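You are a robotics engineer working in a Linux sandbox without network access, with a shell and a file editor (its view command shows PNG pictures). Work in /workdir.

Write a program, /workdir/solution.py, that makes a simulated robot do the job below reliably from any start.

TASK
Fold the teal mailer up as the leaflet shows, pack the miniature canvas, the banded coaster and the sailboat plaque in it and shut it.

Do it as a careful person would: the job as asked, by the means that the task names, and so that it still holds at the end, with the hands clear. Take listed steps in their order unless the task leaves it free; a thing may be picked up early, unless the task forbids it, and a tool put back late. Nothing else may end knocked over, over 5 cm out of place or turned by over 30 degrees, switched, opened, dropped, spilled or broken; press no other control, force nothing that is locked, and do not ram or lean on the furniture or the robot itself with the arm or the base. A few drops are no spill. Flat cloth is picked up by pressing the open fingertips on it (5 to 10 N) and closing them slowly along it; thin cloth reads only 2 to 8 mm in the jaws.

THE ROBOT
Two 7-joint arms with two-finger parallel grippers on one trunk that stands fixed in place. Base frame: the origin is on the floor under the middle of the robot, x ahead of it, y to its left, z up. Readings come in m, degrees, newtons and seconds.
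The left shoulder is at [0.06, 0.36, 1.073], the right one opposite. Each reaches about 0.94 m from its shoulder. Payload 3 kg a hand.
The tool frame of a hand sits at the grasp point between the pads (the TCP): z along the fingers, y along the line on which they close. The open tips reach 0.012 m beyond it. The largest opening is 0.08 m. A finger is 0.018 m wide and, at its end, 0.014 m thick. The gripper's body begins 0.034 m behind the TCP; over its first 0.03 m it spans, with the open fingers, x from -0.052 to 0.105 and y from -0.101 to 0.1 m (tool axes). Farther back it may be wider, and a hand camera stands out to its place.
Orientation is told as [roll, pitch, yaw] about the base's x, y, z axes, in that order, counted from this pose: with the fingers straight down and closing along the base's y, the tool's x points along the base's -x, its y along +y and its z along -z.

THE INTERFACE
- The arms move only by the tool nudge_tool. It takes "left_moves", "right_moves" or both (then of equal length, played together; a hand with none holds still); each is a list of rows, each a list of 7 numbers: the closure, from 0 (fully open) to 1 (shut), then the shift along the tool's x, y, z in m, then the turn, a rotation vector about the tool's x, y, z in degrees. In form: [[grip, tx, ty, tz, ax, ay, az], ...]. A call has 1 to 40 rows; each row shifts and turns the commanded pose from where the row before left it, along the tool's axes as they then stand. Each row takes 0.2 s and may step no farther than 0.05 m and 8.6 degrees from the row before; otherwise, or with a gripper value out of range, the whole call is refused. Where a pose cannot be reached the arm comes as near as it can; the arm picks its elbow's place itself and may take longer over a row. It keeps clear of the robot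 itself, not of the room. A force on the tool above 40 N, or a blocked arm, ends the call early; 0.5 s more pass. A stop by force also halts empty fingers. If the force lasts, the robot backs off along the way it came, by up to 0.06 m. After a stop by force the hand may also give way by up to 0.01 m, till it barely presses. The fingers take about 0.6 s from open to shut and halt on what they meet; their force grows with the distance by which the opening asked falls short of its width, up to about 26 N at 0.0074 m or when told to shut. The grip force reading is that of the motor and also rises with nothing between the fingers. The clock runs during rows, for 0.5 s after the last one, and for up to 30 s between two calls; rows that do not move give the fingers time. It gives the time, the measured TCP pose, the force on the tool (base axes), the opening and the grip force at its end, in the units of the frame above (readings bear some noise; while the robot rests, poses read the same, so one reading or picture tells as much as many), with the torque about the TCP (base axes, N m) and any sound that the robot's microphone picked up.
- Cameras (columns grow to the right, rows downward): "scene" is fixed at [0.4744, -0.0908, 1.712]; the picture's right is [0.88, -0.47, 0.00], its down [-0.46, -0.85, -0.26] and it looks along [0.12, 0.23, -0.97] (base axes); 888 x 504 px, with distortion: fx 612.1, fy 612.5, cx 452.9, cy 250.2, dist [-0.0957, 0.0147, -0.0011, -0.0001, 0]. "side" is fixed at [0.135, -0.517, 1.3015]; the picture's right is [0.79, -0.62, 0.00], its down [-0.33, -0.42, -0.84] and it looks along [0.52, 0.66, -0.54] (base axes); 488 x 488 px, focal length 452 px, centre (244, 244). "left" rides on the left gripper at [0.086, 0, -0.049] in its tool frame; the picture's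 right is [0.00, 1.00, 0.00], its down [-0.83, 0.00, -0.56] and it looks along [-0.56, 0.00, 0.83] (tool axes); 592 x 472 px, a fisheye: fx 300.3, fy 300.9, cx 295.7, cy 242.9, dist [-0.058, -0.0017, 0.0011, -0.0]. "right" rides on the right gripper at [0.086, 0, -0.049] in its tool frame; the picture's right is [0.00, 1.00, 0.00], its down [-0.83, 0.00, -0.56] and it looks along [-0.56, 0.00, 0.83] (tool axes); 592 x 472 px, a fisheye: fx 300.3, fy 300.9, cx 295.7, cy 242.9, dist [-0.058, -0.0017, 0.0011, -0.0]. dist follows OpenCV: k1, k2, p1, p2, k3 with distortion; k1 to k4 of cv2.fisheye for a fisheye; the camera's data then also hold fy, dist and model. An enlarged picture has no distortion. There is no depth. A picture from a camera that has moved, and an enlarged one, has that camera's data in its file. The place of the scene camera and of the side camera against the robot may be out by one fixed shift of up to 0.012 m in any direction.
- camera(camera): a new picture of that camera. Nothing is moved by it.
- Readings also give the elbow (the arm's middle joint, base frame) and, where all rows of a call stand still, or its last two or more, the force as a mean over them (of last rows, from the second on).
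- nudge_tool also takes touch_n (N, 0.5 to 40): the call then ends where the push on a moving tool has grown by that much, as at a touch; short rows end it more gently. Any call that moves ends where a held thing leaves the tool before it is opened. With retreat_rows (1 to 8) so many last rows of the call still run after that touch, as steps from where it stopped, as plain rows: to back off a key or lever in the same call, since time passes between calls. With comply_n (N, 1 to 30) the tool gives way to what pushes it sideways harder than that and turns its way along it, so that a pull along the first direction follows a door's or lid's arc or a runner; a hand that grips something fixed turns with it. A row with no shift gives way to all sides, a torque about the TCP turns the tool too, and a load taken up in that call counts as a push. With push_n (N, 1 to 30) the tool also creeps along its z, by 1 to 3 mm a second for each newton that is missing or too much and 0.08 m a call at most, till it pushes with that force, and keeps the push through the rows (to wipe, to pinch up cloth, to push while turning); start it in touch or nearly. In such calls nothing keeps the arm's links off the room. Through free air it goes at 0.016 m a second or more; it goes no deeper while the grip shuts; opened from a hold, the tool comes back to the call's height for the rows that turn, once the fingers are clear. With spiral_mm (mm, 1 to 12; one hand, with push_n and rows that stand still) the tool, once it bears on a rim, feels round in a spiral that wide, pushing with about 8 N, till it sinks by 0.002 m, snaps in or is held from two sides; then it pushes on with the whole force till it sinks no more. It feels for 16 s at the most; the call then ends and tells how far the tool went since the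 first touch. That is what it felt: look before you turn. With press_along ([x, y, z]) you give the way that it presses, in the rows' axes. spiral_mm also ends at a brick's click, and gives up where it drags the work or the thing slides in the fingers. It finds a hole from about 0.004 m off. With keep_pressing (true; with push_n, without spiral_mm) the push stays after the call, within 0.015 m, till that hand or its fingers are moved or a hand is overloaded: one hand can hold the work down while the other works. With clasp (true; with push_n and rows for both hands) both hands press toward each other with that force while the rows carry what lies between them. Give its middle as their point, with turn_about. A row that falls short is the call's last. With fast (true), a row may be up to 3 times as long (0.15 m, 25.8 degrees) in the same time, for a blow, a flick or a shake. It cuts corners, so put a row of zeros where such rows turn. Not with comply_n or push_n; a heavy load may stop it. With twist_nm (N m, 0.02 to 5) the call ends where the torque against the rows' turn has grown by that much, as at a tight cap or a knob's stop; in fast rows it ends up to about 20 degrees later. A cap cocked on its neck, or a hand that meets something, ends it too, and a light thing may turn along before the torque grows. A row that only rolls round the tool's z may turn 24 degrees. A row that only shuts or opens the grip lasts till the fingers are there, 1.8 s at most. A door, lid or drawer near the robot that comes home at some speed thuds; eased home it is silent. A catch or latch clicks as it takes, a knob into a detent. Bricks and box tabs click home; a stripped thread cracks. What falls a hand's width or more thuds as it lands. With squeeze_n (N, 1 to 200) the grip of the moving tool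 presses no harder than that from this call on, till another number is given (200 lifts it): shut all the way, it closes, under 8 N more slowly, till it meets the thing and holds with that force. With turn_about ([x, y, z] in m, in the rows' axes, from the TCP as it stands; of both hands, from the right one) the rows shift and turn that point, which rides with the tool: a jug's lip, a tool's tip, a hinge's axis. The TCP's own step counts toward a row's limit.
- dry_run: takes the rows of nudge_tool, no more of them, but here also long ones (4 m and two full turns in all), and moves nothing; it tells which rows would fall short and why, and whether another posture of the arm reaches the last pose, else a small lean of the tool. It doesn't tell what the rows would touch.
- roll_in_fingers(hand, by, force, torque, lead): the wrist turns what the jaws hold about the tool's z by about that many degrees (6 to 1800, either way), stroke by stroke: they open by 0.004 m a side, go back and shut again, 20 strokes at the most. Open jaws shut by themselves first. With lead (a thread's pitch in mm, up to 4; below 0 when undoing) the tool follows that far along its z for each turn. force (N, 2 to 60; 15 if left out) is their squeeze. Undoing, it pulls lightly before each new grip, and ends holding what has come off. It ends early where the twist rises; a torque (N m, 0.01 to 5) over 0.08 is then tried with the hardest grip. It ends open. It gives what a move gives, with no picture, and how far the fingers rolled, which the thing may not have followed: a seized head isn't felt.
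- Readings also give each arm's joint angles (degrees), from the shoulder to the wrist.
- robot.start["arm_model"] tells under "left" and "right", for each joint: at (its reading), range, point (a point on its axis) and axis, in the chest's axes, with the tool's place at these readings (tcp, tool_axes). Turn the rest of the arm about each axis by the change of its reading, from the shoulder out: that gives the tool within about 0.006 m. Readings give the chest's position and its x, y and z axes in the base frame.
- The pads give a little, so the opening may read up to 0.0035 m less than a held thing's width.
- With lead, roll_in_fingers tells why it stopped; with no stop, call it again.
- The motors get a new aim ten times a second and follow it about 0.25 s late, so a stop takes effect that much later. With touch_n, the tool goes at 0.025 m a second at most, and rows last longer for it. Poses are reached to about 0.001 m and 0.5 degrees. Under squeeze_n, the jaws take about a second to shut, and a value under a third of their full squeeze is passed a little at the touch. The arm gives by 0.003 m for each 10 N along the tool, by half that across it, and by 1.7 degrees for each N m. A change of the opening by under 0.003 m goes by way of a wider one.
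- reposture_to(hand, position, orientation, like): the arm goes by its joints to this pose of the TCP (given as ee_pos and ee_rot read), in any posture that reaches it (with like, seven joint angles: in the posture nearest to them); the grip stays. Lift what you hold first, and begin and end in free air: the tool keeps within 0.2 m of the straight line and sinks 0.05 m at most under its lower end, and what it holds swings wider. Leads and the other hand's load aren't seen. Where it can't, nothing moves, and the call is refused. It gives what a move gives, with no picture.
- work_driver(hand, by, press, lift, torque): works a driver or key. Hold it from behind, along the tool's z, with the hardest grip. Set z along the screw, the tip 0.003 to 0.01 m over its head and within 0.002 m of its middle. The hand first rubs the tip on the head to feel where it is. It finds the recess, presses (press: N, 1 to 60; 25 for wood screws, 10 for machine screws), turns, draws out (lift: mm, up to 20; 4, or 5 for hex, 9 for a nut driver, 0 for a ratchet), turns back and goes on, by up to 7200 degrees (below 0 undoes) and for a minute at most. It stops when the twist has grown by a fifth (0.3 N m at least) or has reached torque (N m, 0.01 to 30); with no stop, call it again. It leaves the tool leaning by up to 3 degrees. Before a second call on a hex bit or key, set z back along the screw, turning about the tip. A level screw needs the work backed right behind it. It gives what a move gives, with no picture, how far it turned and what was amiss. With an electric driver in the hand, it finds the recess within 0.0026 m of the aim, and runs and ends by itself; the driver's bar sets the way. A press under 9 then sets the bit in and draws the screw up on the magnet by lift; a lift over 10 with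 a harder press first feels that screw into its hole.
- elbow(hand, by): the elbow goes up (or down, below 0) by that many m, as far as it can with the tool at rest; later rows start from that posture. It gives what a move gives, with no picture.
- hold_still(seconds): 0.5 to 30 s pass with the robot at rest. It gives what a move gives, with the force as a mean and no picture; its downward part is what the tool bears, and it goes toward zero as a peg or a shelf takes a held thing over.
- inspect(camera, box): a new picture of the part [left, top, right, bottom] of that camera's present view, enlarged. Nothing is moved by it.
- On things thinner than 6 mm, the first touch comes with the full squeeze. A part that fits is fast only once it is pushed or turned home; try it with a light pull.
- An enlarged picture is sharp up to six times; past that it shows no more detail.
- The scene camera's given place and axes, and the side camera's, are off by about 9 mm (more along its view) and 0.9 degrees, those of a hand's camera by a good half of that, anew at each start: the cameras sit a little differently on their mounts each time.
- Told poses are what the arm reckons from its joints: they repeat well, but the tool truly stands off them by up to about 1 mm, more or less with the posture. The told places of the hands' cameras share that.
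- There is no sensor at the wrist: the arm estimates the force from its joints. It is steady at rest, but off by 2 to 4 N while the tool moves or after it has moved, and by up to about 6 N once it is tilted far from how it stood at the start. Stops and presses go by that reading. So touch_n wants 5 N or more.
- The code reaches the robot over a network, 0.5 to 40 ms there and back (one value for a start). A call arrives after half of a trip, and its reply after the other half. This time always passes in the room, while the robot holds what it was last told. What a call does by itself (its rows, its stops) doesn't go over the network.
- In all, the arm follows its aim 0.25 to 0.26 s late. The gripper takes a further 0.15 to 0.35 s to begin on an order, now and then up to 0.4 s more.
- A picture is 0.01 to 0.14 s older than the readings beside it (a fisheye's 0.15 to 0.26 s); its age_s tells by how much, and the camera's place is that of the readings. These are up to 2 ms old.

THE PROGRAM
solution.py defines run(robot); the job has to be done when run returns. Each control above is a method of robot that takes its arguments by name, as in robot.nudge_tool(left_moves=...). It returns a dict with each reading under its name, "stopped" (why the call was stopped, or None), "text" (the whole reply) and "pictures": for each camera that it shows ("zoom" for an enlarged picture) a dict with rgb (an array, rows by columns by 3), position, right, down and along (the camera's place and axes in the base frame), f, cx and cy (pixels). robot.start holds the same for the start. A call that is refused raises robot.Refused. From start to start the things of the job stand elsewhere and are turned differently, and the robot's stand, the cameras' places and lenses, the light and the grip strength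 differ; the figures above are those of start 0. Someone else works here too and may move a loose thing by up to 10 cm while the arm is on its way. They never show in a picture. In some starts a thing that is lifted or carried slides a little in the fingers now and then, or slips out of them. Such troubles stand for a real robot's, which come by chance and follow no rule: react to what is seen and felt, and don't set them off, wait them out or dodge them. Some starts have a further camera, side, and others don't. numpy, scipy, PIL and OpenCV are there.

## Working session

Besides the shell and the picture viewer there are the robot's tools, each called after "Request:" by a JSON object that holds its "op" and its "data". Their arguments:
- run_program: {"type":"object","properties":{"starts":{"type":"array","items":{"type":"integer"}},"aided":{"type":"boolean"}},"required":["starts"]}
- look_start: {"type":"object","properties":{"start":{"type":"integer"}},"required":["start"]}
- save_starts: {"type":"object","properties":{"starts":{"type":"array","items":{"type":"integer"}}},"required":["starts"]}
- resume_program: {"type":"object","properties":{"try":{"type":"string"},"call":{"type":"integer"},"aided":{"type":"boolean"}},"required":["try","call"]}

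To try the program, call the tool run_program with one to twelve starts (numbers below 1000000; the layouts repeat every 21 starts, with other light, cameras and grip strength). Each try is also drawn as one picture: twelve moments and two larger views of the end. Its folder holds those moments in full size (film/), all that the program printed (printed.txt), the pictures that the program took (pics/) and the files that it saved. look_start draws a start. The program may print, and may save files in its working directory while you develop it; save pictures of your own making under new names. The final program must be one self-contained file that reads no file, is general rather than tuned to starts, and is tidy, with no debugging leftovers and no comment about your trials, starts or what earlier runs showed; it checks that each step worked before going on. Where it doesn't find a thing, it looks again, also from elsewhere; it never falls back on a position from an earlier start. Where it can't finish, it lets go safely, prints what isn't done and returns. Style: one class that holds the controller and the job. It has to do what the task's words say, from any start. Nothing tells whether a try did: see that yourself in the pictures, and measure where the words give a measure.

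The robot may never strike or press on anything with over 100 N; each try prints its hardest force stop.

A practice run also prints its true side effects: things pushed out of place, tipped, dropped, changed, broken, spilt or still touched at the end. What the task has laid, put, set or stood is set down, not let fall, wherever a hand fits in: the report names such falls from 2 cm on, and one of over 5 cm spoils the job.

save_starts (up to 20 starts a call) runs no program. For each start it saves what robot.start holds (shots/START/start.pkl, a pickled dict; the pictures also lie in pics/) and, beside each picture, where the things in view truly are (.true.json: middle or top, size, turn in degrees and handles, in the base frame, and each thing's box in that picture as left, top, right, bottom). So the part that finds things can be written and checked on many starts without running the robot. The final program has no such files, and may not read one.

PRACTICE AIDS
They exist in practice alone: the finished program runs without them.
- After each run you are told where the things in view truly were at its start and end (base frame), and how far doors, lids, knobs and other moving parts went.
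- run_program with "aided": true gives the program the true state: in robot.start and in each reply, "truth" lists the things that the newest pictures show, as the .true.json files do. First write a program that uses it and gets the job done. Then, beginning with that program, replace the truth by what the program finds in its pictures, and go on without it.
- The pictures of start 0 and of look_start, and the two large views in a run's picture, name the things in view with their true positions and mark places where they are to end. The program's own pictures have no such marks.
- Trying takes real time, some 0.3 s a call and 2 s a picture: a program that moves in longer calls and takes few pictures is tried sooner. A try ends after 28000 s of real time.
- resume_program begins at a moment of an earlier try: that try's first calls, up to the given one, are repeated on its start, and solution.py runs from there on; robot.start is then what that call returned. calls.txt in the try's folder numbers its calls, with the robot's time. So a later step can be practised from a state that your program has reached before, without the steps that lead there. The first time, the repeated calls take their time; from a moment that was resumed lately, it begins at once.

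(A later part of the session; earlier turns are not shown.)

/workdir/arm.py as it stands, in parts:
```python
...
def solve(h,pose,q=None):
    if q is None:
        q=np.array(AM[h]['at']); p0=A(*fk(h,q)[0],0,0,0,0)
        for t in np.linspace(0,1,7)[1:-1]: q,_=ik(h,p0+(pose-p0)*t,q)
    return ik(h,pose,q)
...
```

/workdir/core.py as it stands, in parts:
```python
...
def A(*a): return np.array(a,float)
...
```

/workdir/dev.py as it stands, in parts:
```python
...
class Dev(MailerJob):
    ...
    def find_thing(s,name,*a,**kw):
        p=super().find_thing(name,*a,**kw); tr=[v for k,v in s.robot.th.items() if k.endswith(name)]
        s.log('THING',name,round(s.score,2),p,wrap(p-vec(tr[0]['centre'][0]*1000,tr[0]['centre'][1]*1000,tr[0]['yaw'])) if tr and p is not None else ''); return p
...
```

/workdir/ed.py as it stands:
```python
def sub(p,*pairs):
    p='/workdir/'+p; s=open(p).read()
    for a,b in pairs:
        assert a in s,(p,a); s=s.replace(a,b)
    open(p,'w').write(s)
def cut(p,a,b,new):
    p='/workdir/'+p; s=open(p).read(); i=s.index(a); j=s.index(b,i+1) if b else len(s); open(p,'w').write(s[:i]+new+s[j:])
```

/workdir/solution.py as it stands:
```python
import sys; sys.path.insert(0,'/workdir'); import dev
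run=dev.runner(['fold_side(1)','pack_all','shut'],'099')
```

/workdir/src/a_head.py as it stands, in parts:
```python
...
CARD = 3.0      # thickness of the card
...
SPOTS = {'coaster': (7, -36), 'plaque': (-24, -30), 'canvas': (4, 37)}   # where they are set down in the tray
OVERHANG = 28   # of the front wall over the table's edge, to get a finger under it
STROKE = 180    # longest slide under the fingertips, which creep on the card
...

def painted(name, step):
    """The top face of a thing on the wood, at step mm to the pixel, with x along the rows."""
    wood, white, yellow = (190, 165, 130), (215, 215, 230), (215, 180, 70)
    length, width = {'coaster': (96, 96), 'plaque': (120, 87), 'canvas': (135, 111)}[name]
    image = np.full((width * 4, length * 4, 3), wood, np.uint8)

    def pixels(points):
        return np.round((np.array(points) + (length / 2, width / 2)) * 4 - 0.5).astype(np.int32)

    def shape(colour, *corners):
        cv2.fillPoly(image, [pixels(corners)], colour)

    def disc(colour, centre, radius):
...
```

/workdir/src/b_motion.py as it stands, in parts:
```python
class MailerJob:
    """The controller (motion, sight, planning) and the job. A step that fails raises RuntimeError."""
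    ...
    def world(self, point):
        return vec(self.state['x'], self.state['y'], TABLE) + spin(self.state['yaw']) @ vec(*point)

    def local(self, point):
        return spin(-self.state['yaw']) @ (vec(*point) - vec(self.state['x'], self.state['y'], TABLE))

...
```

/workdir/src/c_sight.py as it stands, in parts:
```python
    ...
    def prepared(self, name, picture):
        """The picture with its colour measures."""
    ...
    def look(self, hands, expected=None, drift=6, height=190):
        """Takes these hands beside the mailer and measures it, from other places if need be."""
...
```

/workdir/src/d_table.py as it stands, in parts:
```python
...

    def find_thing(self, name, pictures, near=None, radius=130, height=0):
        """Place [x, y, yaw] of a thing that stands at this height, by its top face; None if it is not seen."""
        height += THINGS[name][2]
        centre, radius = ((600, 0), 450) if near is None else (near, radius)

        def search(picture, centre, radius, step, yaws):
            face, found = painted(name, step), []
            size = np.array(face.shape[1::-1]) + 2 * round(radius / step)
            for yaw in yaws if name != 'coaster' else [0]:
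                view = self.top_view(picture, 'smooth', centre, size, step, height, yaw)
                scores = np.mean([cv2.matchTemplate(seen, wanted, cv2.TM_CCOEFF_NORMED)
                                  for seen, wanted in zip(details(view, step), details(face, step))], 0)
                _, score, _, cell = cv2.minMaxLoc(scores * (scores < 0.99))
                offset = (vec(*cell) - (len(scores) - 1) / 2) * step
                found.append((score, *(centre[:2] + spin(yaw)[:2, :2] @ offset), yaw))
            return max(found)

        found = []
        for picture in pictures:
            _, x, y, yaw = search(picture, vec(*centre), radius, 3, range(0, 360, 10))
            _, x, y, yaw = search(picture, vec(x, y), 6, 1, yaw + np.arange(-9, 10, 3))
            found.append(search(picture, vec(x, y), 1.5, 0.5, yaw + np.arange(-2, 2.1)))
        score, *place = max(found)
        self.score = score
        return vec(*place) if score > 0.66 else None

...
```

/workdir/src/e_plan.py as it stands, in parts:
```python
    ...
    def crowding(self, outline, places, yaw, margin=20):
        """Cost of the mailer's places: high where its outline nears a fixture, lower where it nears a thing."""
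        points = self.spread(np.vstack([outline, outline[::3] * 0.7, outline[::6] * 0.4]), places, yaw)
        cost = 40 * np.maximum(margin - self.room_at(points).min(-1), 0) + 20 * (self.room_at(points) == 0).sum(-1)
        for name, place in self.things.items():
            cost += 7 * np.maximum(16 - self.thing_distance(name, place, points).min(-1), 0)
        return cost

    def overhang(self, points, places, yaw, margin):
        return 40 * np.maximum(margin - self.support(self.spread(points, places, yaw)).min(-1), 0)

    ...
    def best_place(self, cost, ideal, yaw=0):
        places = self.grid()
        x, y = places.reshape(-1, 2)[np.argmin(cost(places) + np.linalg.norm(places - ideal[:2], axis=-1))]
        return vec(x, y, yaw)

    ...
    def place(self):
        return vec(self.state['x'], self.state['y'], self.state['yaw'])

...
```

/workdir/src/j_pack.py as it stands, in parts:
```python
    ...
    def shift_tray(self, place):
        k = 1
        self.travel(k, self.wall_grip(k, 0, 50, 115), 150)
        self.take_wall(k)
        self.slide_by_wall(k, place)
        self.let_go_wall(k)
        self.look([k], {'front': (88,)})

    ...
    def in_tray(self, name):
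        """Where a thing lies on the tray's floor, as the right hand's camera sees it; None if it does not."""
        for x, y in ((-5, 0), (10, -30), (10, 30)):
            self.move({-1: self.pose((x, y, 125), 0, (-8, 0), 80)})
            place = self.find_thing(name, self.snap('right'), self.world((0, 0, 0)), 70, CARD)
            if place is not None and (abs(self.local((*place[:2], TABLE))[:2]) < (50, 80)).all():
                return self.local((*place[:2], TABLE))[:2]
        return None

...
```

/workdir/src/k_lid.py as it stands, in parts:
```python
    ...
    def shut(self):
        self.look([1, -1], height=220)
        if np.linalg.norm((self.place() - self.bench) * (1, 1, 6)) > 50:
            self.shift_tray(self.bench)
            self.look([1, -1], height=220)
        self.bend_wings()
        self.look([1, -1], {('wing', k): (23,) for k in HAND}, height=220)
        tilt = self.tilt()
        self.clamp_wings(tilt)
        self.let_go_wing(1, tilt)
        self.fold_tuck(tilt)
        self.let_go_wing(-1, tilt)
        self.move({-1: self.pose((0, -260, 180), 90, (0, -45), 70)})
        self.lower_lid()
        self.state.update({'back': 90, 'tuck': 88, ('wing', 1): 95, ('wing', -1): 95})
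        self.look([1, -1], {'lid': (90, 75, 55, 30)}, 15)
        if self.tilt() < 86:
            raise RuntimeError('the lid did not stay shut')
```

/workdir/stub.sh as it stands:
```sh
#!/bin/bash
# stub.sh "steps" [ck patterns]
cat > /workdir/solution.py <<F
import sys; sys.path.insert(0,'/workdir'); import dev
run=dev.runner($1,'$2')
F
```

View /workdir/v/a.png

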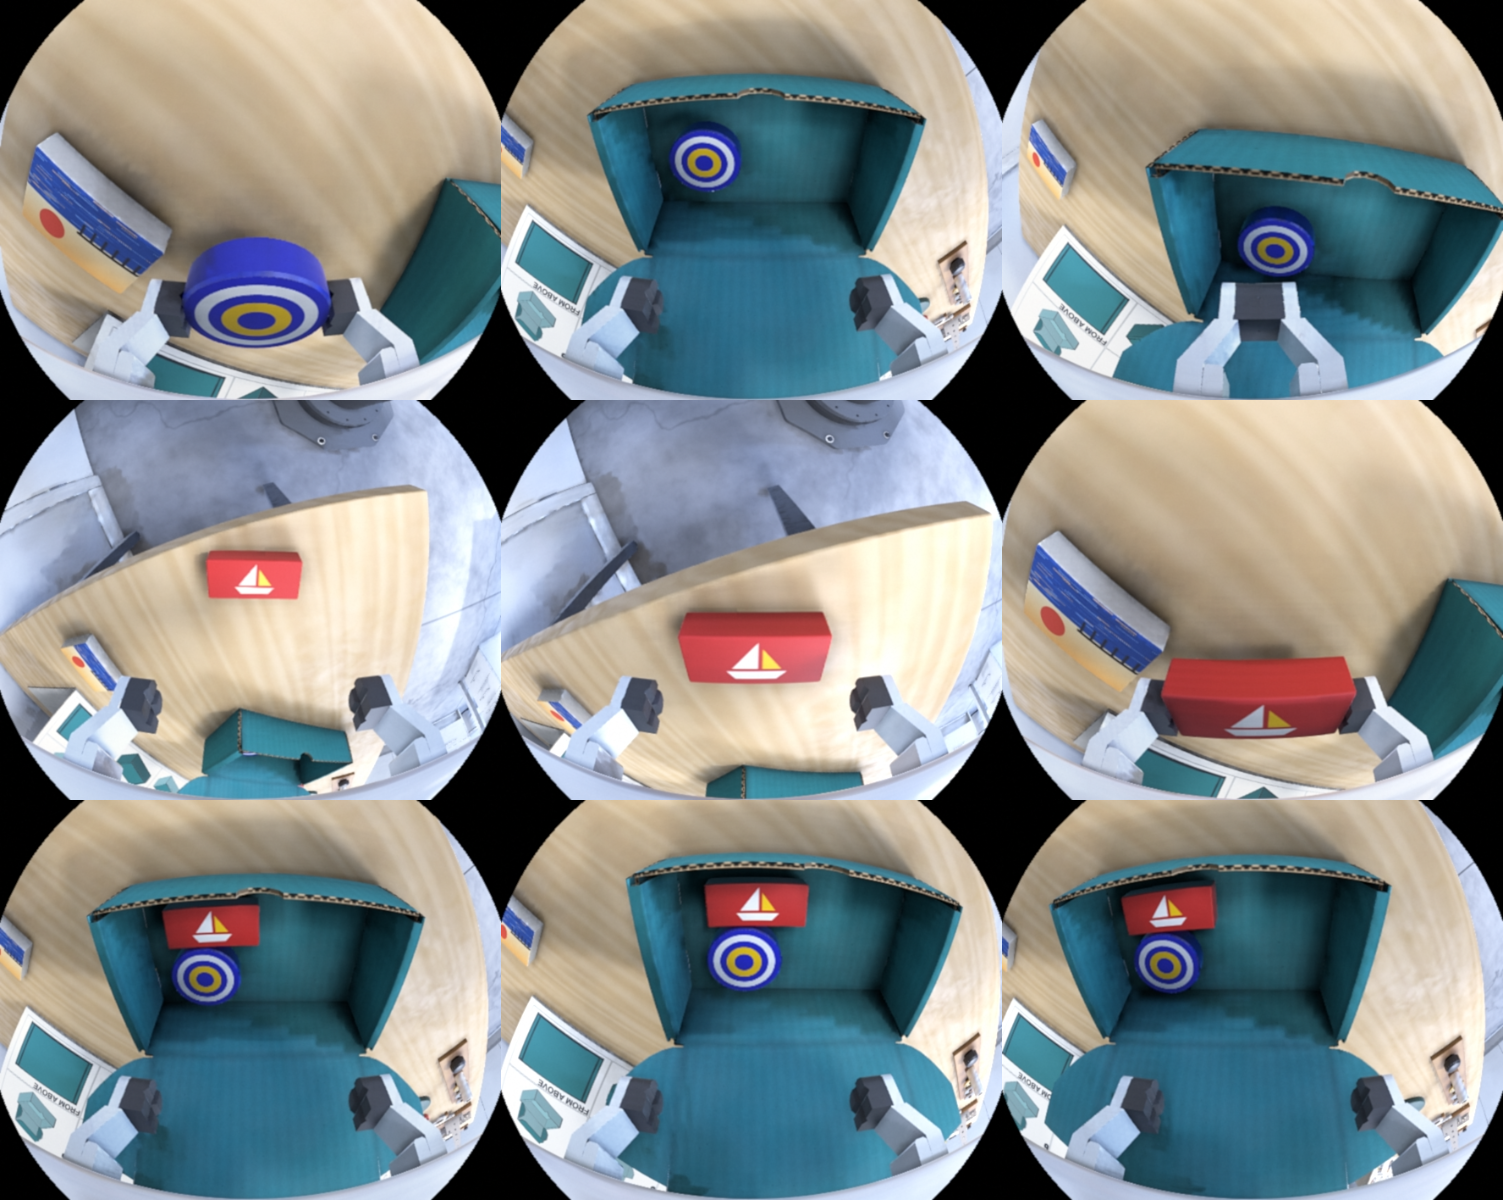

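```bash
cd /workdir; python3 - <<'E'
from ed import *
sub('src/a_head.py',('def painted(name, step):','def painted(name, step, ground):'),
('The top face of a thing on the wood,','The top face of a thing on a ground of this colour,'),
('    wood, white, yellow = (190, 165, 130), (215, 215, 230), (215, 180, 70)','    white, yellow = (215, 215, 230), (215, 180, 70)'),
('3), wood, np.uint8)','3), ground, np.uint8)'),
("OVERHANG = 28","WOOD, TEAL = (190, 165, 130), (20, 75, 85)\nOVERHANG = 28"))
sub('src/d_table.py',('radius=130, height=0):','radius=130, height=0, ground=WOOD):'),('painted(name, step)','painted(name, step, ground)'))
sub('src/j_pack.py',('70, CARD)','70, CARD, TEAL)'))
E
cat runs/102_start15/pics/322_right.json; cat > off.py <<'E'
import json,pickle,sys
from dev import *
class R: start={'t':0}
def job(ck):
    s=MailerJob(R); s.__dict__.update(pickle.load(open('/workdir/runs/'+ck,'rb'))); return s
def pic(s,path):
    p=json.load(open('/workdir/runs/'+path+'.json')); p['rgb']=cv2.imread('/workdir/runs/'+path+'.png')[...,::-1].copy()
    return s.prepared(path.split('_')[-1],p)
E
sed -n 1,200p src/c_sight.py
```

```text
{"position": [0.5866, 0.0805, 0.9143], "right": [0.0243, 0.9997, -0.0011], "down": [0.7411, -0.0173, 0.6712], "along": [0.6709, -0.0172, -0.7413], "f": 300.3, "cx": 295.7, "cy": 242.9, "fy": 300.9, "dist": [-0.058, -0.0017, 0.0011, -0.0], "model": "fisheye", "age_s": 0.169}    # ------------------------------------------------------------------ sight

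    def project(self, picture, points, mount=None):
        """Pixels of points of the base frame; mount is the camera's shift and turn off its told place."""
        mount = self.mounts[picture['name']] if mount is None else mount
        axes = np.array([picture['right'], picture['down'], picture['along']]).T
        x, y, z = (((points - picture['position'] * 1000) @ axes - mount[:3]) @ turn(mount[3:])).T
        d = picture['dist']
        if picture.get('model') == 'fisheye':
            r = np.hypot(x, y) + 1e-9
            t = np.minimum(np.arctan2(r, z), 1.7)
            scale = t * (1 + d[0] * t**2 + d[1] * t**4 + d[2] * t**6 + d[3] * t**8) / r
            a, b = x * scale, y * scale
        else:
            a, b = x / z, y / z
            r2 = np.minimum(a * a + b * b, 1.5)
            scale = 1 + d[0] * r2 + d[1] * r2**2 + d[4] * r2**3
            a, b = (a * scale + 2 * d[2] * a * b + d[3] * (r2 + 2 * a * a),
                    b * scale + d[2] * (r2 + 2 * b * b) + 2 * d[3] * a * b)
        return np.c_[picture['f'] * a + picture['cx'], picture['fy'] * b + picture['cy']]

    def prepared(self, name, picture):
        """The picture with its colour measures."""
        smooth = cv2.GaussianBlur(picture['rgb'].astype(np.float32), (0, 0), 0.7)
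        red, green, blue = smooth.transpose(2, 0, 1)
        lit = ndimage.binary_fill_holes(smooth.sum(2) > 45)
        teal = (green - red) / (green + red + 12) - np.maximum((blue - green) / (blue + green + 12) - 0.15, 0) * 3
        valid = cv2.erode(lit.astype(np.float32), np.ones((7, 7)), borderValue=0)
        clear = valid.copy()
        if name != 'scene':
            clear[int(picture['cy'] + 0.25 * picture['f']):] = 0   # the hand's own fingers
        return dict(picture, name=name, position=np.array(picture['position']), smooth=smooth, teal=teal,
                    contrast=green - red, valid=valid, clear=clear)

    @staticmethod
    def sample(image, pixels):
        pixels = pixels.astype(np.float32)
        return cv2.remap(image, pixels[..., 0], pixels[..., 1], cv2.INTER_LINEAR)

    @staticmethod
    def placed_panels(state):
        """Rotation and offset, into the base frame, of each panel of a mailer in this state."""
        placed = {None: (spin(state['yaw']), vec(state['x'], state['y'], TABLE))}
        for name, (parent, crease, axis, _) in PANELS.items():
            rotation, offset = placed[parent]
            fold, crease = turn(vec(*axis, 0) * state.get(name, 0)), vec(*crease, CARD / 2)
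            placed[name] = rotation @ fold, rotation @ (crease - fold @ crease) + offset
        return placed

    def faces(self, picture, placed):
        """The outline of the face that each panel shows to the camera, and whether that is its inner face."""
        outlines, inner = [], []
        for name, points in OUTLINES.items():
            rotation, offset = placed[name]
            points = points @ rotation.T + offset
            side = np.sign((picture['position'] * 1000 - points[0]) @ rotation[:, 2])
            outlines.append(points + side * CARD / 2 * rotation[:, 2])
            inner.append(side)
        return outlines, inner

    def match_outline(self, picture, state, mount, reach):
        """For the points on the model's silhouette: index, normal, and the teal edge within reach (else NaN)."""
        outlines, inner = self.faces(picture, self.placed_panels(state))
        polygons = [self.project(picture, points, mount) for points in outlines]
        mask = np.zeros(picture['teal'].shape, np.uint8)
        for polygon in polygons:
            cv2.fillPoly(mask, [np.round(polygon * 16).astype(np.int32)], 1, shift=4)
        pixels = np.vstack(polygons)
        along = np.vstack([(np.roll(p, -1, 0) - np.roll(p, 1, 0)) * side for p, side in zip(polygons, inner)])
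        normals = along[:, ::-1] * [-1, 1] / (np.linalg.norm(along, axis=1)[:, None] + 1e-9)

        def profile(image, offsets):
            return self.sample(image, pixels[:, None] + normals[:, None] * offsets[..., None])

        cover = profile(mask, vec(-3.5, -2, 2, 3.5, 5))
        index = np.flatnonzero((cover == [1, 1, 0, 0, 0]).all(1) & (profile(picture['valid'], vec(0))[:, 0] > 0.9))
        pixels, normals = pixels[index], normals[index]
        if not len(index):
            return index, normals, pixels
        offsets = np.arange(-reach - 3, reach + 3.1)
        teal = profile(picture['teal'], offsets) > 0.2
        edge = teal[:, :-5] & teal[:, 1:-4] & teal[:, 2:-3] & ~teal[:, 3:-2] & ~teal[:, 4:-1] & ~teal[:, 5:]
        cost = np.where(edge, np.abs(offsets[2:-3] + 0.5), np.inf)
        shift = offsets[2:-3][cost.argmin(1)] + 0.5
        level = profile(picture['contrast'], shift[:, None] + np.linspace(-3, 3, 13))
        drop = level[:, :2].mean(1) - level[:, -2:].mean(1)
        share = (level[:, 2:-2].mean(1) - level[:, -2:].mean(1)) / np.maximum(drop, 1)
        found = pixels + normals * (shift + (np.clip(share, 0, 1) - 0.5) * 4.5)[:, None]
        sideways = self.sample(picture['contrast'], found[:, None] + (normals[:, ::-1] * [-1, 1])[:, None] * vec(-2, 2)[:, None])
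        found[~edge.any(1) | (drop < 10) | (np.abs(sideways[:, 1] - sideways[:, 0]) > 0.6 * drop)] = np.nan
        return index, normals, found

    def fit(self, pictures, state, spread, calibrate=False, reaches=(24, 24, 18, 12, 8, 5, 3, 3)):
        """Fits the state's entries named in spread (their expected error) to the teal outlines.

        Returns the state and, for each panel, how many of its silhouette points were met and how many there are.
        """
        names, cameras = list(spread), sorted({p['name'] for p in pictures}) if calibrate else []
        sigma = np.concatenate([[spread[n] for n in names]] + [
            np.repeat((9, 0.9) if camera == 'scene' else (5, 0.5), 3) for camera in cameras])
        prior = np.concatenate([[state.get(n, 0) for n in names]] + [np.zeros(6) for _ in cameras])

        def unpack(values):
            mounts = dict(zip(cameras, values[len(names):].reshape(-1, 6)))
            return {**state, **dict(zip(names, values))}, {**self.mounts, **mounts}

        def misses(values, matches):
            trial, mounts = unpack(values)
            placed = self.placed_panels(trial)
            return np.concatenate([
                ((found - self.project(p, np.vstack(self.faces(p, placed)[0])[index], mounts[p['name']])) * normals).sum(1)
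                for p, (index, normals, found) in zip(pictures, matches)])

        values = prior.astype(float)
        for reach in reaches:
            trial, mounts = unpack(values)
            matches = [self.match_outline(p, trial, mounts[p['name']], reach) for p in pictures]
            miss = misses(values, matches)
            seen = np.isfinite(miss)
            slope = np.array([(miss - misses(values + step * 1e-3, matches))[seen] / 1e-3 for step in np.diag(sigma)]).T
            step = np.zeros(len(values))
            for _ in range(6):
                weight = 1 / (1 + ((miss[seen] - slope @ step) / (0.3 * reach))**2)**2 / (1 + 0.3 * reach)**2
                step = np.linalg.solve(slope.T @ (slope * weight[:, None]) + np.eye(len(values)),
                                       slope.T @ (miss[seen] * weight) + (prior - values) / sigma)
            values = values + step * sigma
        met = np.abs(misses(values, matches)) < 2
        owner = np.repeat(np.arange(len(PANELS)), [len(points) for points in OUTLINES.values()])
        owner = np.concatenate([owner[index] for index, _, _ in matches])
        state, self.mounts = unpack(values)
        return state, {name: (met[owner == i].sum(), (owner == i).sum()) for i, name in enumerate(PANELS)}


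    def measure(self, cameras, expected=None, drift=6):
        """Measures the mailer's place and creases; expected gives the likely angles of those just worked on."""
        expected = expected or {}
        pictures = self.snap(*cameras)
        state = {**self.state, **{name: angles[0] for name, angles in expected.items()}}
        spread = {'x': drift, 'y': drift, 'yaw': drift / 2, **{
            name: 15 if name in expected else 4 if name in self.state else 0.5 for name in PANELS if name != 'floor'}}

        def attempt(start):
            fitted, met = self.fit(pictures, start, spread)
            hits, count = np.sum(list(met.values()), 0)
            return hits / max(count, 200), {name: fitted[name] for name in start}

        share, state = attempt(state)
        for name, angles in expected.items():
            for angle in angles[1:]:
                other, guess = attempt({**state, name: angle})
                if other > share + 0.015:
                    share, state = other, guess
        if share > 0.35:
            self.state = state
        return share > 0.35

    def viewpoint(self, k, height=190, x=-30):
        return self.unfolded(k, self.pose((x, 180 * k, height), -90 * k, (0, 15 * k), 80))

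    def look(self, hands, expected=None, drift=6, height=190):
        """Takes these hands beside the mailer and measures it, from other places if need be."""
        for x, extra in ((-30, 0), (-70, 40), (0, 80)):
            self.move({k: self.viewpoint(k, height + extra, x) for k in hands})
            if self.measure([HAND[k] for k in hands] + ['scene'], expected, drift):
                return
            drift += 10
        raise RuntimeError('the mailer was lost from sight')
```

```bash
cd /workdir; cat > t2.py <<'E'
from off import *
s=job('102_start15/ck_fold_side1.pkl')
for n in (293,322,325,328):
    p=pic(s,f'102_start15/pics/{n}_right')
    for name in THINGS:
        r=s.find_thing(name,[p],s.world((0,0,0)),70,CARD,TEAL); print(n,name,round(s.score,2),None if r is None else s.local((*r[:2],740))[:2])
E
python3 t2.py; grep -v FIT runs/102_start15/log.txt | sed -n '/#241\]/,/#281\]/p' | sed 's/ q\[[^]]*\]//g' | cut -c1-130
```

```text
293 coaster 0.88 [  4.1365 -36.4334]
293 plaque 0.22 None
293 canvas 0.25 None
322 coaster 0.79 [ 19.108  -34.6718]
322 plaque 0.86 [-25.1039 -25.0107]
322 canvas 0.35 None
325 coaster 0.82 [ 19.108  -34.6718]
325 plaque 0.84 [-25.1125 -25.0018]
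325 canvas 0.37 None
328 coaster 0.77 [ 19.1167 -35.1717]
328 plaque 0.87 [-25.1125 -25.5018]
328 canvas 0.37 None
[389 #241]   pick<pack |R [-142 -227 2] F[0 1 0] op51.9
[390 #242]   carry<pick |R [-142 -227 30] F[0 0 0] op51.9
[391 #243]   carry<stow |R [ -20 -190 29] F[-1 1 -1] op51.9
[392 #245] THING coaster 0.77 [ 664.3 -113.4    0. ] [  3.3   0.6 -44. ]
[394 #246]   carry<stow |R [ 0 -35 71] F[-1 0 0] op51.9
[396 #247]   carry<stow |R [ 5 -34 34] F[-1 0 1] op51.9
[396 #248]   carry<set_down |R [ 4 -35 24] F[-1 0 0] op51.9
[399 #249]   carry<set_down |R [ 5 -36 11] F[ 0 -1 1] op51.9
[400 #250]   stay<set_down |R [ 5 -36 12] F[0 0 4] op61.6
[401 #251]   stow<pack |R [ 4 -29 76] F[0 1 0] op61.6
[403 #252]   in_tray<pack |R [ -5 0 125] F[-1 0 0] op80.0
[404 #254] THING coaster 0.8 [688.5  39.5   0. ] [ -0.5   0.5 -43. ]
[406 #255]   push_coaster<pack |R [-37 -37 12] F[-2 1 1] op0.0
[407 #256]   push_coaster<pack |R [-16 -36 11] F[ 0 0 -1] op0.0
[408 #257]   push_coaster<pack |R [-22 -36 86] F[-2 1 0] op0.0
[413 #261]   travel<approach |R [-223 -170 110] F[0 0 0] op80.0
[414 #263] THING plaque 0.77 [458.6135 -85.094  117.    ] [-1.3865  0.906   0.    ]
[415 #264]   approach<pick |R [-223 -168 34] F[0 1 2] op80.0
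[416 #266] THING plaque 0.78 [459.879  -84.2828 116.    ] [-0.121   1.7172 -1.    ]
[417 #267]   pick<pack |R [-222 -166 27] F[0 0 0] op80.0
[419 #268]   pick<pack |R [-222 -166 3] F[0 1 0] op80.0
[421 #269]   pick<pack |R [-222 -166 3] F[0 1 0] op63.2
[422 #270]   carry<pick |R [-223 -166 29] F[-1 0 0] op63.2
[424 #271]   carry<stow |R [ -19 -191 30] F[ 0 -1 0] op63.2
[425 #273] THING plaque 0.64 None 
[427 #274]   carry<stow |R [-24 -30 72] F[ 0 0 -1] op63.2
[428 #275]   carry<stow |R [-24 -27 33] F[0 1 0] op63.2
[429 #276]   carry<set_down |R [-24 -29 25] F[-1 1 0] op63.2
[431 #277]   carry<set_down |R [-24 -29 12] F[-1 1 2] op63.2
[432 #278]   stay<set_down |R [-23 -29 13] F[ 0 -1 4] op72.2
[434 #279]   stow<pack |R [-25 -23 76] F[0 0 0] op72.2
[434 #280]   in_tray<pack |R [ -4 0 126] F[ 0 0 -1] op80.0
[436 #282] THING plaque 0.56 None 
[437 #283]   in_tray<pack |R [ 11 -30 125] F[0 0 1] op80.0
[438 #285] THING plaque 0.54 None 
[439 #286]   in_tray<pack |R [ 9 30 124] F[0 1 1] op80.0
[440 #288] THING plaque 0.57 None 
[444 #289]   travel<approach |R [-222 -167 110] F[-1 0 1] op80.0
[445 #291] THING plaque 0.29 None 
[448 #292]   rest<search_thing |R [-238 -482 279] F[0 1 1] op80.0
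[449 #296] THING plaque 0.33 None 
[454 #297]   travel<search_thing |R [-262 -202 279] F[0 0 0] op80.0
[455 #299] THING plaque 0.0 None 
[457 #300]   travel<search_thing |R [ -82 -200 279] F[0 1 1] op80.0
[458 #302] THING plaque 0.0 None 
[461 #303]   travel<search_thing |R [-126 40 280] F[0 0 0] op80.0
[462 #305] THING plaque 0.0 None 
[464 #306]   travel<search_thing |R [-268 116 279] F[1 0 0] op80.0
[465 #308] THING plaque 0.0 None 
[465 #308] Traceback (most recent call last):
  File "/workdir/dev.py", line 69, in run
    eval('s.'+st+('' if '(' in st else '()')) if isinstance(st,str) else st(s)
    ~~~~^^^^^^^^^^^^^^^^^^^^^^^^^^^^^^^^^^^^^
  File "<string>", line 1, in <module>
  File "/workdir/all.py", line 1263, in pack_all
  File "/workdir/all.py", line 1240, in pack
  File "/workdir/all.py", line 793, in pick
  File "/workdir/all.py", line 779, in approach
  File "/workdir/all.py", line 756, in search_thing
RuntimeError: the plaque was not found
```

```bash
cd /workdir; sed -i 's/if score > 0.66 else None/if score > (0.66 if radius > 100 else 0.55) else None/' src/d_table.py; ./stub.sh "['pack_all','shut']" 102; tail -3 runs/102_start15/calls.txt; grep -n "" runs/102_start15/calls.txt | sed -n 262,270p | cut -c1-100
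```

```text
306 464.4 s nudge_tool
307 465.4 s hold_still
308 465.4 s camera
262:262 413.8 s hold_still
263:263 413.8 s camera
264:264 415.1 s nudge_tool
265:265 416.1 s hold_still
266:266 416.1 s camera
267:267 417.0 s nudge_tool
268:268 419.3 s nudge_tool
269:269 420.8 s nudge_tool
270:270 421.5 s nudge_tool
```

Request:
{"op": "resume_program", "data": {"try": "102_start15", "call": 228, "aided": true}}

```text
start 15: the program ran to its end; ended at 500 s after 109 calls; force stops 0; side effects: mailer lid is still touched; mailer right dust is still touched; picture: runs/103_start15/film.png
truly, at the start (base frame, m): teal mailer middle [0.627, 0.126, 0.741], turned -135.0 degrees; miniature canvas middle [0.643, -0.197, 0.748], turned -137.0 degrees; teal mailer inside top [0.63, 0.124, 0.743], turned -135.0 degrees; banded coaster middle [0.539, -0.149, 0.748], turned 45.0 degrees; sailboat plaque middle [0.46, -0.086, 0.749], turned 117.0 degrees; teal mailer front wall middle [0.567, 0.187, 0.741], turned to 0.0 degrees (shut 90.0, open 0.0); teal mailer left front ear middle [0.648, 0.267, 0.741], turned to -0.0 degrees (shut 90.0, open 0.0); teal mailer left outer wall middle [0.713, 0.213, 0.741], turned to -0.0 degrees (shut 90.0, open 0.0); teal mailer right front ear middle [0.486, 0.104, 0.741], turned to -0.0 degrees (shut 90.0, open 0.0); teal mailer left wall top middle [0.736, 0.236, 0.741], turned to 0.0 degrees (shut 90.0, open 0.0); teal mailer left inner wall middle [0.759, 0.259, 0.741], turned to 0.0 degrees (shut 90.0, open 0.0); teal mailer right outer wall middle [0.541, 0.04, 0.741], turned to -0.0 degrees (shut 90.0, open 0.0); teal mailer back wall middle [0.688, 0.066, 0.741], turned to -0.0 degrees (shut 90.0, open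 0.0); teal mailer right lid wing middle [0.675, -0.067, 0.741], turned to 0.0 degrees (shut 90.0, open 0.0); teal mailer left back ear middle [0.768, 0.148, 0.741], turned to 0.0 degrees (shut 90.0, open 0.0); teal mailer right wall top middle [0.518, 0.017, 0.741], turned to 0.0 degrees (shut 90.0, open 0.0)
truly, at the end (base frame, m): teal mailer middle [0.692, 0.075, 0.741], turned -91.0 degrees; miniature canvas middle [0.691, 0.112, 0.751], turned -178.0 degrees; teal mailer inside top [0.696, 0.075, 0.743], turned -91.0 degrees; banded coaster middle [0.709, 0.037, 0.751], turned 43.0 degrees; sailboat plaque middle [0.664, 0.044, 0.752], turned 89.0 degrees; teal mailer right lid wing middle [0.753, 0.013, 0.855], turned to 172.0 degrees (shut 90.0, open 0.0); teal mailer lid middle [0.756, 0.074, 0.854], turned to 3.1 degrees (shut 90.0, open 0.0); teal mailer tuck flap middle [0.76, 0.074, 0.934], turned to 0.1 degrees (shut 90.0, open 0.0); teal mailer right wall top middle [0.691, -0.015, 0.8], turned to 77.4 degrees (shut 90.0, open 0.0); teal mailer right back ear middle [0.725, -0.015, 0.771], turned to 89.5 degrees (shut 90.0, open 0.0); teal mailer back wall middle [0.751, 0.074, 0.771], turned to 84.4 degrees (shut 90.0, open 0.0); teal mailer right inner wall middle [0.691, -0.011, 0.772], turned to 101.7 degrees (shut 90.0, open 0.0); teal mailer right outer wall middle [0.691, -0.018, 0.771], turned to 89.6 degrees (shut 90.0, open 0.0); teal mailer left lid wing middle [0.736, 0.156, 0.856], turned to 92.3 degrees (shut 90.0, open 0.0); teal mailer right front ear middle [0.658, -0.015, 0.77], turned to 89.5 degrees (shut 90.0, open 0.0); teal mailer front wall middle [0.634, 0.076, 0.77], turned to 87.7 degrees (shut 90.0, open 0.0)
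truly, parts that move: teal mailer front wall turns from 90 (shut) to 0 (open) degrees: 0 at the start, 0 to 90 on the way, 87.7 at the end; teal mailer left front ear turns from 90 (shut) to 0 (open) degrees: -0 at the start, -0 to 89.5 on the way, 89.5 at the end; teal mailer left outer wall turns from 90 (shut) to 0 (open) degrees: -0 at the start, -0 to 89.9 on the way, 89.5 at the end; teal mailer right front ear turns from 90 (shut) to 0 (open) degrees: -0 at the start, -0 to 89.5 on the way, 89.5 at the end; teal mailer left wall top turns from 90 (shut) to 0 (open) degrees: 0 at the start, 0 to 94.5 on the way, 83 at the end; teal mailer left inner wall turns from 90 (shut) to 0 (open) degrees: 0 at the start, -8.8 to 107.5 on the way, 96.3 at the end; teal mailer right outer wall turns from 90 (shut) to 0 (open) degrees: -0 at the start, -0 to 89.6 on the way, 89.6 at the end; teal mailer back wall turns from 90 (shut) to 0 (open) degrees: -0 at the start, -0 to 85.1 on the way, 84.4 at the end
resumed 102_start15/ck_fold_side1.pkl 0.5
FAILED shut 500 Blocked('a pose was out of reach')
```

```bash
cd /workdir; grep -E "THING|FIT" runs/103_start15/log.txt | cut -c1-150 | tail -9; grep "^\[" runs/103_start15/log.txt | tail -12 | cut -c1-330; cat arm.py | head -60
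```

```text
[435 #282] THING plaque 0.85 [660.0636  51.5344  87.    ] [ 0.0636  1.5344 -1.    ]
[436 #285] FIT pack_all True x=686 y=80 yaw=-1
[440 #288] THING canvas 0.85 [ 642.0421 -195.8078  222.    ] [-0.9579  1.1922 -1.    ]
[443 #291] THING canvas 0.88 [ 641.7075 -195.4362  222.    ] [-1.2925  1.5638 -1.    ]
[451 #298] THING canvas 0.76 [ 665.4822 -108.2171  178.    ] [ 2.4822  1.7829 -1.    ]
[463 #307] THING canvas 0.89 [686.4028 117.4591 179.    ] [-0.5972  1.4591  0.    ]
[465 #310] FIT pack_all True x=686 y=79 yaw=-1
[469 #315] FIT shut True x=686 y=79 yaw=-1
[481 #325] FIT shut True x=685 y=79 yaw=-0 wL=25 wR=24
[484 #327]   both<clamp_wings |L [ 90 131 126] F[ 0 1 -4] op57.7 q[ 2 56 -7 74 76 82 -130] |R [ 90 -130 126] F[ 3 -3 0] op58.1 q[-142 -65 137 76 112 88 -125]
[485 #328]   both<clamp_wings |L [ 75 119 128] F[-1 3 -4] op57.7 q[ 3 52 -7 80 76 80 -132] |R [ 76 -120 127] F[ 4 -4 -1] op58.1 q[-139 -62 137 80 112 88 -126]
[486 #329]   both<clamp_wings |L [ 66 101 130] F[-1 3 -3] op57.7 q[ 4 50 -6 83 77 78 -133] |R [ 65 -101 130] F[ 1 -3 -1] op58.1 q[-137 -61 137 82 113 87 -127]
[487 #330]   both<clamp_wings |L [ 63 87 129] F[-1 2 -4] op57.7 q[ 5 50 -6 84 78 77 -132] |R [ 64 -87 129] F[ 2 -3 0] op58.1 q[-136 -62 137 82 113 85 -125]
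[488 #331]   both<clamp_wings |L [ 66 71 129] F[-1 2 -4] op57.7 q[ 6 50 -5 83 78 76 -132] |R [ 66 -70 130] F[ 3 -4 1] op58.1 q[-135 -62 137 80 114 84 -124]
[489 #332]   both<clamp_wings |L [ 63 70 131] F[ 1 2 -4] op38.2 q[ 6 50 -5 84 78 76 -132] |R [ 63 -70 130] F[ 2 -3 0] op38.2 q[-135 -62 137 80 114 84 -124]
[491 #333]   both<clamp_wings |L [ 61 60 129] F[ 0 4 -2] op34.3 q[ 7 50 -4 85 78 75 -132] |R [ 60 -60 130] F[ 3 -2 0] op34.3 q[-134 -62 138 80 114 84 -124]
[492 #334]   both<clamp_wings |L [ 59 49 130] F[ 0 2 -3] op30.4 q[ 9 49 -6 85 80 75 -132] |R [ 60 -49 130] F[ 2 -3 1] op27.3 q[-133 -62 138 80 115 82 -124]
[494 #335]   both<clamp_wings |L [ 70 51 129] F[-1 1 -3] op6.6 q[ 8 52 -6 82 79 76 -130] |R [ 70 -50 130] F[ 2 -2 4] op7.8 q[-135 -64 138 76 115 82 -123]
[497 #336]   let_go_wing<shut |L [ 46 130 131] F[ 0 2 -3] op69.8 q[ 3 47 -7 89 77 80 -136]
[500 #337]   fold_tuck<shut |L [100 71 248] F[0 0 0] op39.8 q[ 17 67 -17 22 27 102 -80] left hand out of reach: row 9 (row 9: the arm is stretched; short by 0.018 m and 2.0 degrees)
[500 #337] Traceback (most recent call last):
"""offline arm model: IK along a path, joint margins, arm-arm distance"""
import pickle
from core import *
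import geo
_d=pickle.load(open('/workdir/shots/0/start.pkl','rb')); AM=_d['arm_model']; CH=A(0,0,1073)
def fk(h,q):
    m=AM[h]; R,t=np.eye(3),np.zeros(3); P=[];X=[]
    for i in range(7):
        p=np.array(m['point'][i])*1000+CH; a=np.array(m['axis'][i]); P.append(R@p+t); X.append(R@a)
        r=turn(a*(q[i]-m['at'][i])); R,t=R@r,R@(p-r@p)+t
    return R@(np.array(m['tcp'])*1000+CH)+t,R@np.array(m['tool_axes']).T,np.array(P),np.array(X)
def ik(h,pose,q):
    q=np.array(q,float); Rt=axes(pose); lo,hi=np.array(AM[h]['range']).T
    for it in range(60):
        p,R,P,X=fk(h,q); e=np.r_[(pose[:3]-p)/300,Rot.from_matrix(Rt@R.T).as_rotvec()]
        J=np.vstack([np.cross(X,p-P).T/300,X.T]); Ji=J.T@np.linalg.inv(J@J.T+1e-4*np.eye(6))
        g=np.radians(-q*A(0,0,.1,0,.03,0,0)) if it<10 else np.zeros(7)
        d=Ji@e+g-Ji@J@g; d*=min(1,0.2/max(1e-9,np.abs(d).max())); q=np.clip(q+np.degrees(d),lo,hi)
        if np.linalg.norm(e)<1e-3 and it>=10: break
    return q,np.linalg.norm(e)*300
def solve(h,pose,q=None):
    if q is None:
        q=np.array(AM[h]['at']); p0=A(*fk(h,q)[0],0,0,0,0)
        for t in np.linspace(0,1,7)[1:-1]: q,_=ik(h,p0+(pose-p0)*t,q)
    return ik(h,pose,q)
def spheres(h,q):
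    p,R,P,X=fk(h,q); z=R[:,2]; o=[(p-z*d,50) for d in (130,170,210,250)]+[(P[5]+X[5]*d,62) for d in (-50,0,50)]
    o+=[(P[5]+(P[3]-P[5])*t,68) for t in (.25,.45,.65,.85,1)]
    return o
def gap2(a,b): return min(np.linalg.norm(p-q)-r-t for p,r in spheres('left',a) for q,t in spheres('right',b))
class Sim(Core):
    def __init__(s,c=(470,80),yaw=0): s.c=A(*c,TABLE); s.yaw=yaw; s.q={}; s.p={}
    def loc(s,p): return s.local(p[:3]),spin(-s.yaw)@axes(p),p[6]
    def check(s,tag,h,p,card=None,other=True,skip=('tip',),n=2):
        s.q[h],e=solve(h,p); s.p[h]=p; o='left' if h=='right' else 'right'; lo,hi=np.array(AM[h]['range']).T
        m=np.minimum(s.q[h]-lo,hi-s.q[h]); txt=f"{tag:10s} {h[0]} "+(f"UNREACH {e:.0f} " if e>1 else '')+f"j{m.argmin()+1}:{m.min():.0f} "
        oth=s.loc(s.p[o]) if other and o in s.p else None
        if oth: txt+=f"arms {gap2(s.q['left'],s.q['right']):.0f} "
        print(txt,*[f"{a:.0f}:{b}/{c}" for a,b,c in geo.clear(card or {},*s.loc(p),skip=skip,other=oth,n=n)])
```

```bash
cd /workdir; python3 - <<'E'
from ed import *
sub('src/k_lid.py',('''        self.look([1, -1], height=220)
        if np.linalg.norm((self.place() - self.bench) * (1, 1, 6)) > 50:
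            self.shift_tray(self.bench)
            self.look([1, -1], height=220)
''','''        place = self.best_place(lambda p: self.crowding(TRAY, p, 0) + self.overhang(TRAY, p, 0, 8), vec(490, 70))
        if np.linalg.norm((self.place() - place) * (1, 1, 8)) > 65:
            self.shift_tray(place)
        self.look([1, -1], height=220)
'''))
E
grep CHECK runs/103_start15/log.txt | cut -c1-40; ./stub.sh "['shut']" 103
```

```text
[465 #310] CHECKPOINT pack_all 310 {'x':
```

Request:
{"op": "resume_program", "data": {"try": "103_start15", "call": 310, "aided": true}}

```text
start 15: the program ran to its end; ended at 468 s after 1 calls; force stops 0; side effects: none; picture: runs/104_start15/film.png
truly, at the start (base frame, m): teal mailer middle [0.627, 0.126, 0.741], turned -135.0 degrees; miniature canvas middle [0.643, -0.197, 0.748], turned -137.0 degrees; teal mailer inside top [0.63, 0.124, 0.743], turned -135.0 degrees; banded coaster middle [0.539, -0.149, 0.748], turned 45.0 degrees; sailboat plaque middle [0.46, -0.086, 0.749], turned 117.0 degrees; teal mailer front wall middle [0.567, 0.187, 0.741], turned to 0.0 degrees (shut 90.0, open 0.0); teal mailer left front ear middle [0.648, 0.267, 0.741], turned to -0.0 degrees (shut 90.0, open 0.0); teal mailer left outer wall middle [0.713, 0.213, 0.741], turned to -0.0 degrees (shut 90.0, open 0.0); teal mailer right front ear middle [0.486, 0.104, 0.741], turned to -0.0 degrees (shut 90.0, open 0.0); teal mailer left wall top middle [0.736, 0.236, 0.741], turned to 0.0 degrees (shut 90.0, open 0.0); teal mailer left inner wall middle [0.759, 0.259, 0.741], turned to 0.0 degrees (shut 90.0, open 0.0); teal mailer right outer wall middle [0.541, 0.04, 0.741], turned to -0.0 degrees (shut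 90.0, open 0.0); teal mailer back wall middle [0.688, 0.066, 0.741], turned to -0.0 degrees (shut 90.0, open 0.0); teal mailer right lid wing middle [0.675, -0.067, 0.741], turned to 0.0 degrees (shut 90.0, open 0.0); teal mailer left back ear middle [0.768, 0.148, 0.741], turned to 0.0 degrees (shut 90.0, open 0.0); teal mailer right wall top middle [0.518, 0.017, 0.741], turned to 0.0 degrees (shut 90.0, open 0.0)
truly, at the end (base frame, m): teal mailer middle [0.686, 0.079, 0.741], turned -91.0 degrees; miniature canvas middle [0.687, 0.116, 0.751], turned 179.0 degrees; teal mailer inside top [0.69, 0.079, 0.743], turned -91.0 degrees; banded coaster middle [0.704, 0.041, 0.751], turned 43.0 degrees; sailboat plaque middle [0.66, 0.049, 0.752], turned 88.0 degrees; teal mailer lid middle [0.753, 0.077, 0.854], turned to -0.1 degrees (shut 90.0, open 0.0); teal mailer tuck flap middle [0.761, 0.077, 0.934], turned to 0.1 degrees (shut 90.0, open 0.0); teal mailer left wall top middle [0.688, 0.169, 0.8], turned to 83.0 degrees (shut 90.0, open 0.0); teal mailer front wall middle [0.628, 0.08, 0.77], turned to 87.8 degrees (shut 90.0, open 0.0); teal mailer right wall top middle [0.684, -0.011, 0.8], turned to 77.5 degrees (shut 90.0, open 0.0); teal mailer back wall middle [0.745, 0.077, 0.771], turned to 84.4 degrees (shut 90.0, open 0.0); teal mailer right lid wing middle [0.749, -0.026, 0.855], turned to 6.5 degrees (shut 90.0, open 0.0); teal mailer left lid wing middle [0.756, 0.181, 0.855], turned to 0.0 degrees (shut 90.0, open 0.0); teal mailer left inner wall middle [0.688, 0.165, 0.772], turned to 96.3 degrees (shut 90.0, open 0.0); teal mailer right inner wall middle [0.684, -0.008, 0.772], turned to 101.7 degrees (shut 90.0, open 0.0); teal mailer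 left outer wall middle [0.688, 0.172, 0.771], turned to 89.5 degrees (shut 90.0, open 0.0)
truly, parts that move: teal mailer front wall turns from 90 (shut) to 0 (open) degrees: 0 at the start, 0 to 87.8 on the way, 87.8 at the end; teal mailer left front ear turns from 90 (shut) to 0 (open) degrees: -0 at the start, -0 to 89.5 on the way, 89.5 at the end; teal mailer left outer wall turns from 90 (shut) to 0 (open) degrees: -0 at the start, -0 to 89.5 on the way, 89.5 at the end; teal mailer right front ear turns from 90 (shut) to 0 (open) degrees: -0 at the start, -0 to 89.5 on the way, 89.5 at the end; teal mailer left wall top turns from 90 (shut) to 0 (open) degrees: 0 at the start, 0 to 83 on the way, 83 at the end; teal mailer left inner wall turns from 90 (shut) to 0 (open) degrees: 0 at the start, 0 to 96.3 on the way, 96.3 at the end; teal mailer right outer wall turns from 90 (shut) to 0 (open) degrees: -0 at the start, -0 to 89.6 on the way, 89.6 at the end; teal mailer back wall turns from 90 (shut) to 0 (open) degrees: -0 at the start, -0 to 84.4 on the way, 84.4 at the end
resumed 103_start15/ck_pack_all.pkl 0.4
FAILED shut 468 Blocked('a pose was out of reach')
```

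```bash
cd /workdir; head -3 runs/104_start15/log.txt | cut -c1-400;  grep "^\[" runs/103_start15/log.txt | sed -n '/#229\]/,/#326\]/p' | grep -oE "#[0-9]+\] +[a-z_<]+|[LR] \[[^]]*\]|q\[[^]]*\]" | tr '\n' ' ' | sed 's/#/\n#/g' | grep -E "rest|look|travel|in_tray|bend" | cut -c1-200; python3 -c "
import pickle;d=pickle.load(open('shots/0/start.pkl','rb'));print(d['arm_model']['left']['range'],d['arm_model']['right']['range'])"
```

```text
[468 #311]   travel<shift_tray |L [-105 121 183] F[0 1 3] op49.9 q[-45 18 59 130 -3 38 -68] left hand out of reach: row 8 (row 8: the arm would meet the other arm; short by 0.044 m and 4.0 degrees)
[468 #311] Traceback (most recent call last):
  File "/workdir/dev.py", line 69, in run
#229]   rest<pack_all L [-252 320 279] q[ 19 -29 -28 151 -4 56 -64] 
#230]   rest<pack_all R [-237 -480 279] q[-55 -34 42 149 35 66 -96] 
#233]   travel<approach R [-144 -229 110] q[-85 -47 109 129 60 52 -16] 
#252]   in_tray<pack R [ -5 0 125] q[-105 -67 119 76 57 63 13] 
#261]   travel<approach R [-224 -169 110] q[-71 -38 108 136 55 45 -31] 
#280]   in_tray<pack R [ -5 0 125] q[-105 -67 119 75 56 63 13] 
#286]   travel<approach R [ -39 -278 110] q[-110 -47 121 112 52 53 -58] 
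#305]   in_tray<pack R [ -5 0 126] q[-105 -67 120 75 57 62 13] 
#311]   look<shut L [-29 180 220] q[ 30 18 -26 112 29 54 -103] R [ -30 -180 219] q[-111 -34 123 105 50 60 -98] 
#316]   both<bend_wings L [ 68 107 123] q[ 17 47 -15 80 51 68 -109] R [ 68 -107 123] q[-135 -61 136 71 78 75 -102] 
#317]   both<bend_wings L [ 70 107 123] q[ 17 48 -15 80 52 68 -110] R [ 69 -106 122] q[-135 -61 136 71 79 74 -102] 
#318]   both<bend_wings L [ 49 98 125] q[ 34 36 -20 106 66 27 -75] R [ 49 -98 126] q[-112 -56 128 94 84 40 -60] 
#319]   both<bend_wings L [ 58 104 124] q[ 25 39 -18 96 60 48 -96] R [ 59 -105 123] q[-123 -55 133 87 85 57 -87] 
#320]   both<bend_wings L [ 52 128 161] q[ 24 34 -20 99 57 51 -96] R [ 52 -128 161] q[-121 -50 129 92 82 59 -88] 
#321]   look<shut L [-30 181 219] q[ 31 18 -27 113 29 54 -104] R [ -29 -180 220] q[-106 -39 116 104 56 64 -101] 
[[-164.0, 164.0], [-99.0, 99.0], [-164.0, 164.0], [6.0, 174.0], [-164.0, 164.0], [-33.0, 179.0], [-209.0, 119.0]] [[-164.0, 164.0], [-99.0, 99.0], [-164.0, 164.0], [6.0, 174.0], [-164.0, 164.0], [-33.0, 179.0], [-209.0, 119.0]]
```

```bash
cd /workdir; cat > t3.py <<'E'
import arm,numpy as np
from core import A
for k,h in((-1,'right'),(1,'left')):
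  for x,y,z,yaw,lx,ly in ((440,400,280,60,0,10),(560,450,270,60,0,10),(560,450,270,60,15,10),(600,480,270,45,0,10),(520,450,270,45,20,15),(620,430,280,45,0,0)):
    q,e=arm.solve(h,A(x,y*k,752+z,-yaw*k,lx,ly*k,80)); print(h,x,y,z,lx,q.round(),round(e))
E
python3 t3.py; grep -n "rest(" src/*.py | cut -c1-110
```

```text
right 440 400 280 0 [ -3. -26.  -6. 151.   9.  57. -74.] 0
right 560 450 270 0 [-10.  -2.  -3. 129.  12.  56. -80.] 0
right 560 450 270 15 [-11.   6.  -2. 116.   7.  75. -75.] 0
right 600 480 270 0 [-13.   5.  -2. 119.  12.  59. -66.] 0
right 520 450 270 20 [-12.   3.  -2. 119.   9.  81. -63.] 0
right 620 430 280 0 [ -6.   5.  -1. 118.   0.  57. -52.] 0
left 440 400 280 0 [ -0. -26. -10. 151.   7.  56. -73.] 0
left 560 450 270 0 [ -7.  -2.  -6. 129.  11.  56. -80.] 0
left 560 450 270 15 [ -9.   6.  -4. 116.   7.  75. -76.] 0
left 600 480 270 0 [-11.   5.  -4. 119.  12.  59. -67.] 0
left 520 450 270 20 [-10.   3.  -5. 119.   9.  81. -63.] 0
left 620 430 280 0 [ -4.   5.  -3. 118.   0.  57. -52.] 0
src/b_motion.py:150:    def rest(self, *hands):
src/f_things.py:6:        self.rest(1, -1)
src/f_things.py:79:        self.rest(1)
src/g_blank.py:24:            self.rest(k)
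src/g_blank.py:44:                self.rest(1, -1)
src/g_blank.py:71:            self.rest(-k)
src/h_walls.py:86:        self.rest(-k)
src/j_pack.py:25:            self.rest(1)
src/j_pack.py:91:        self.rest(1, -1)
```

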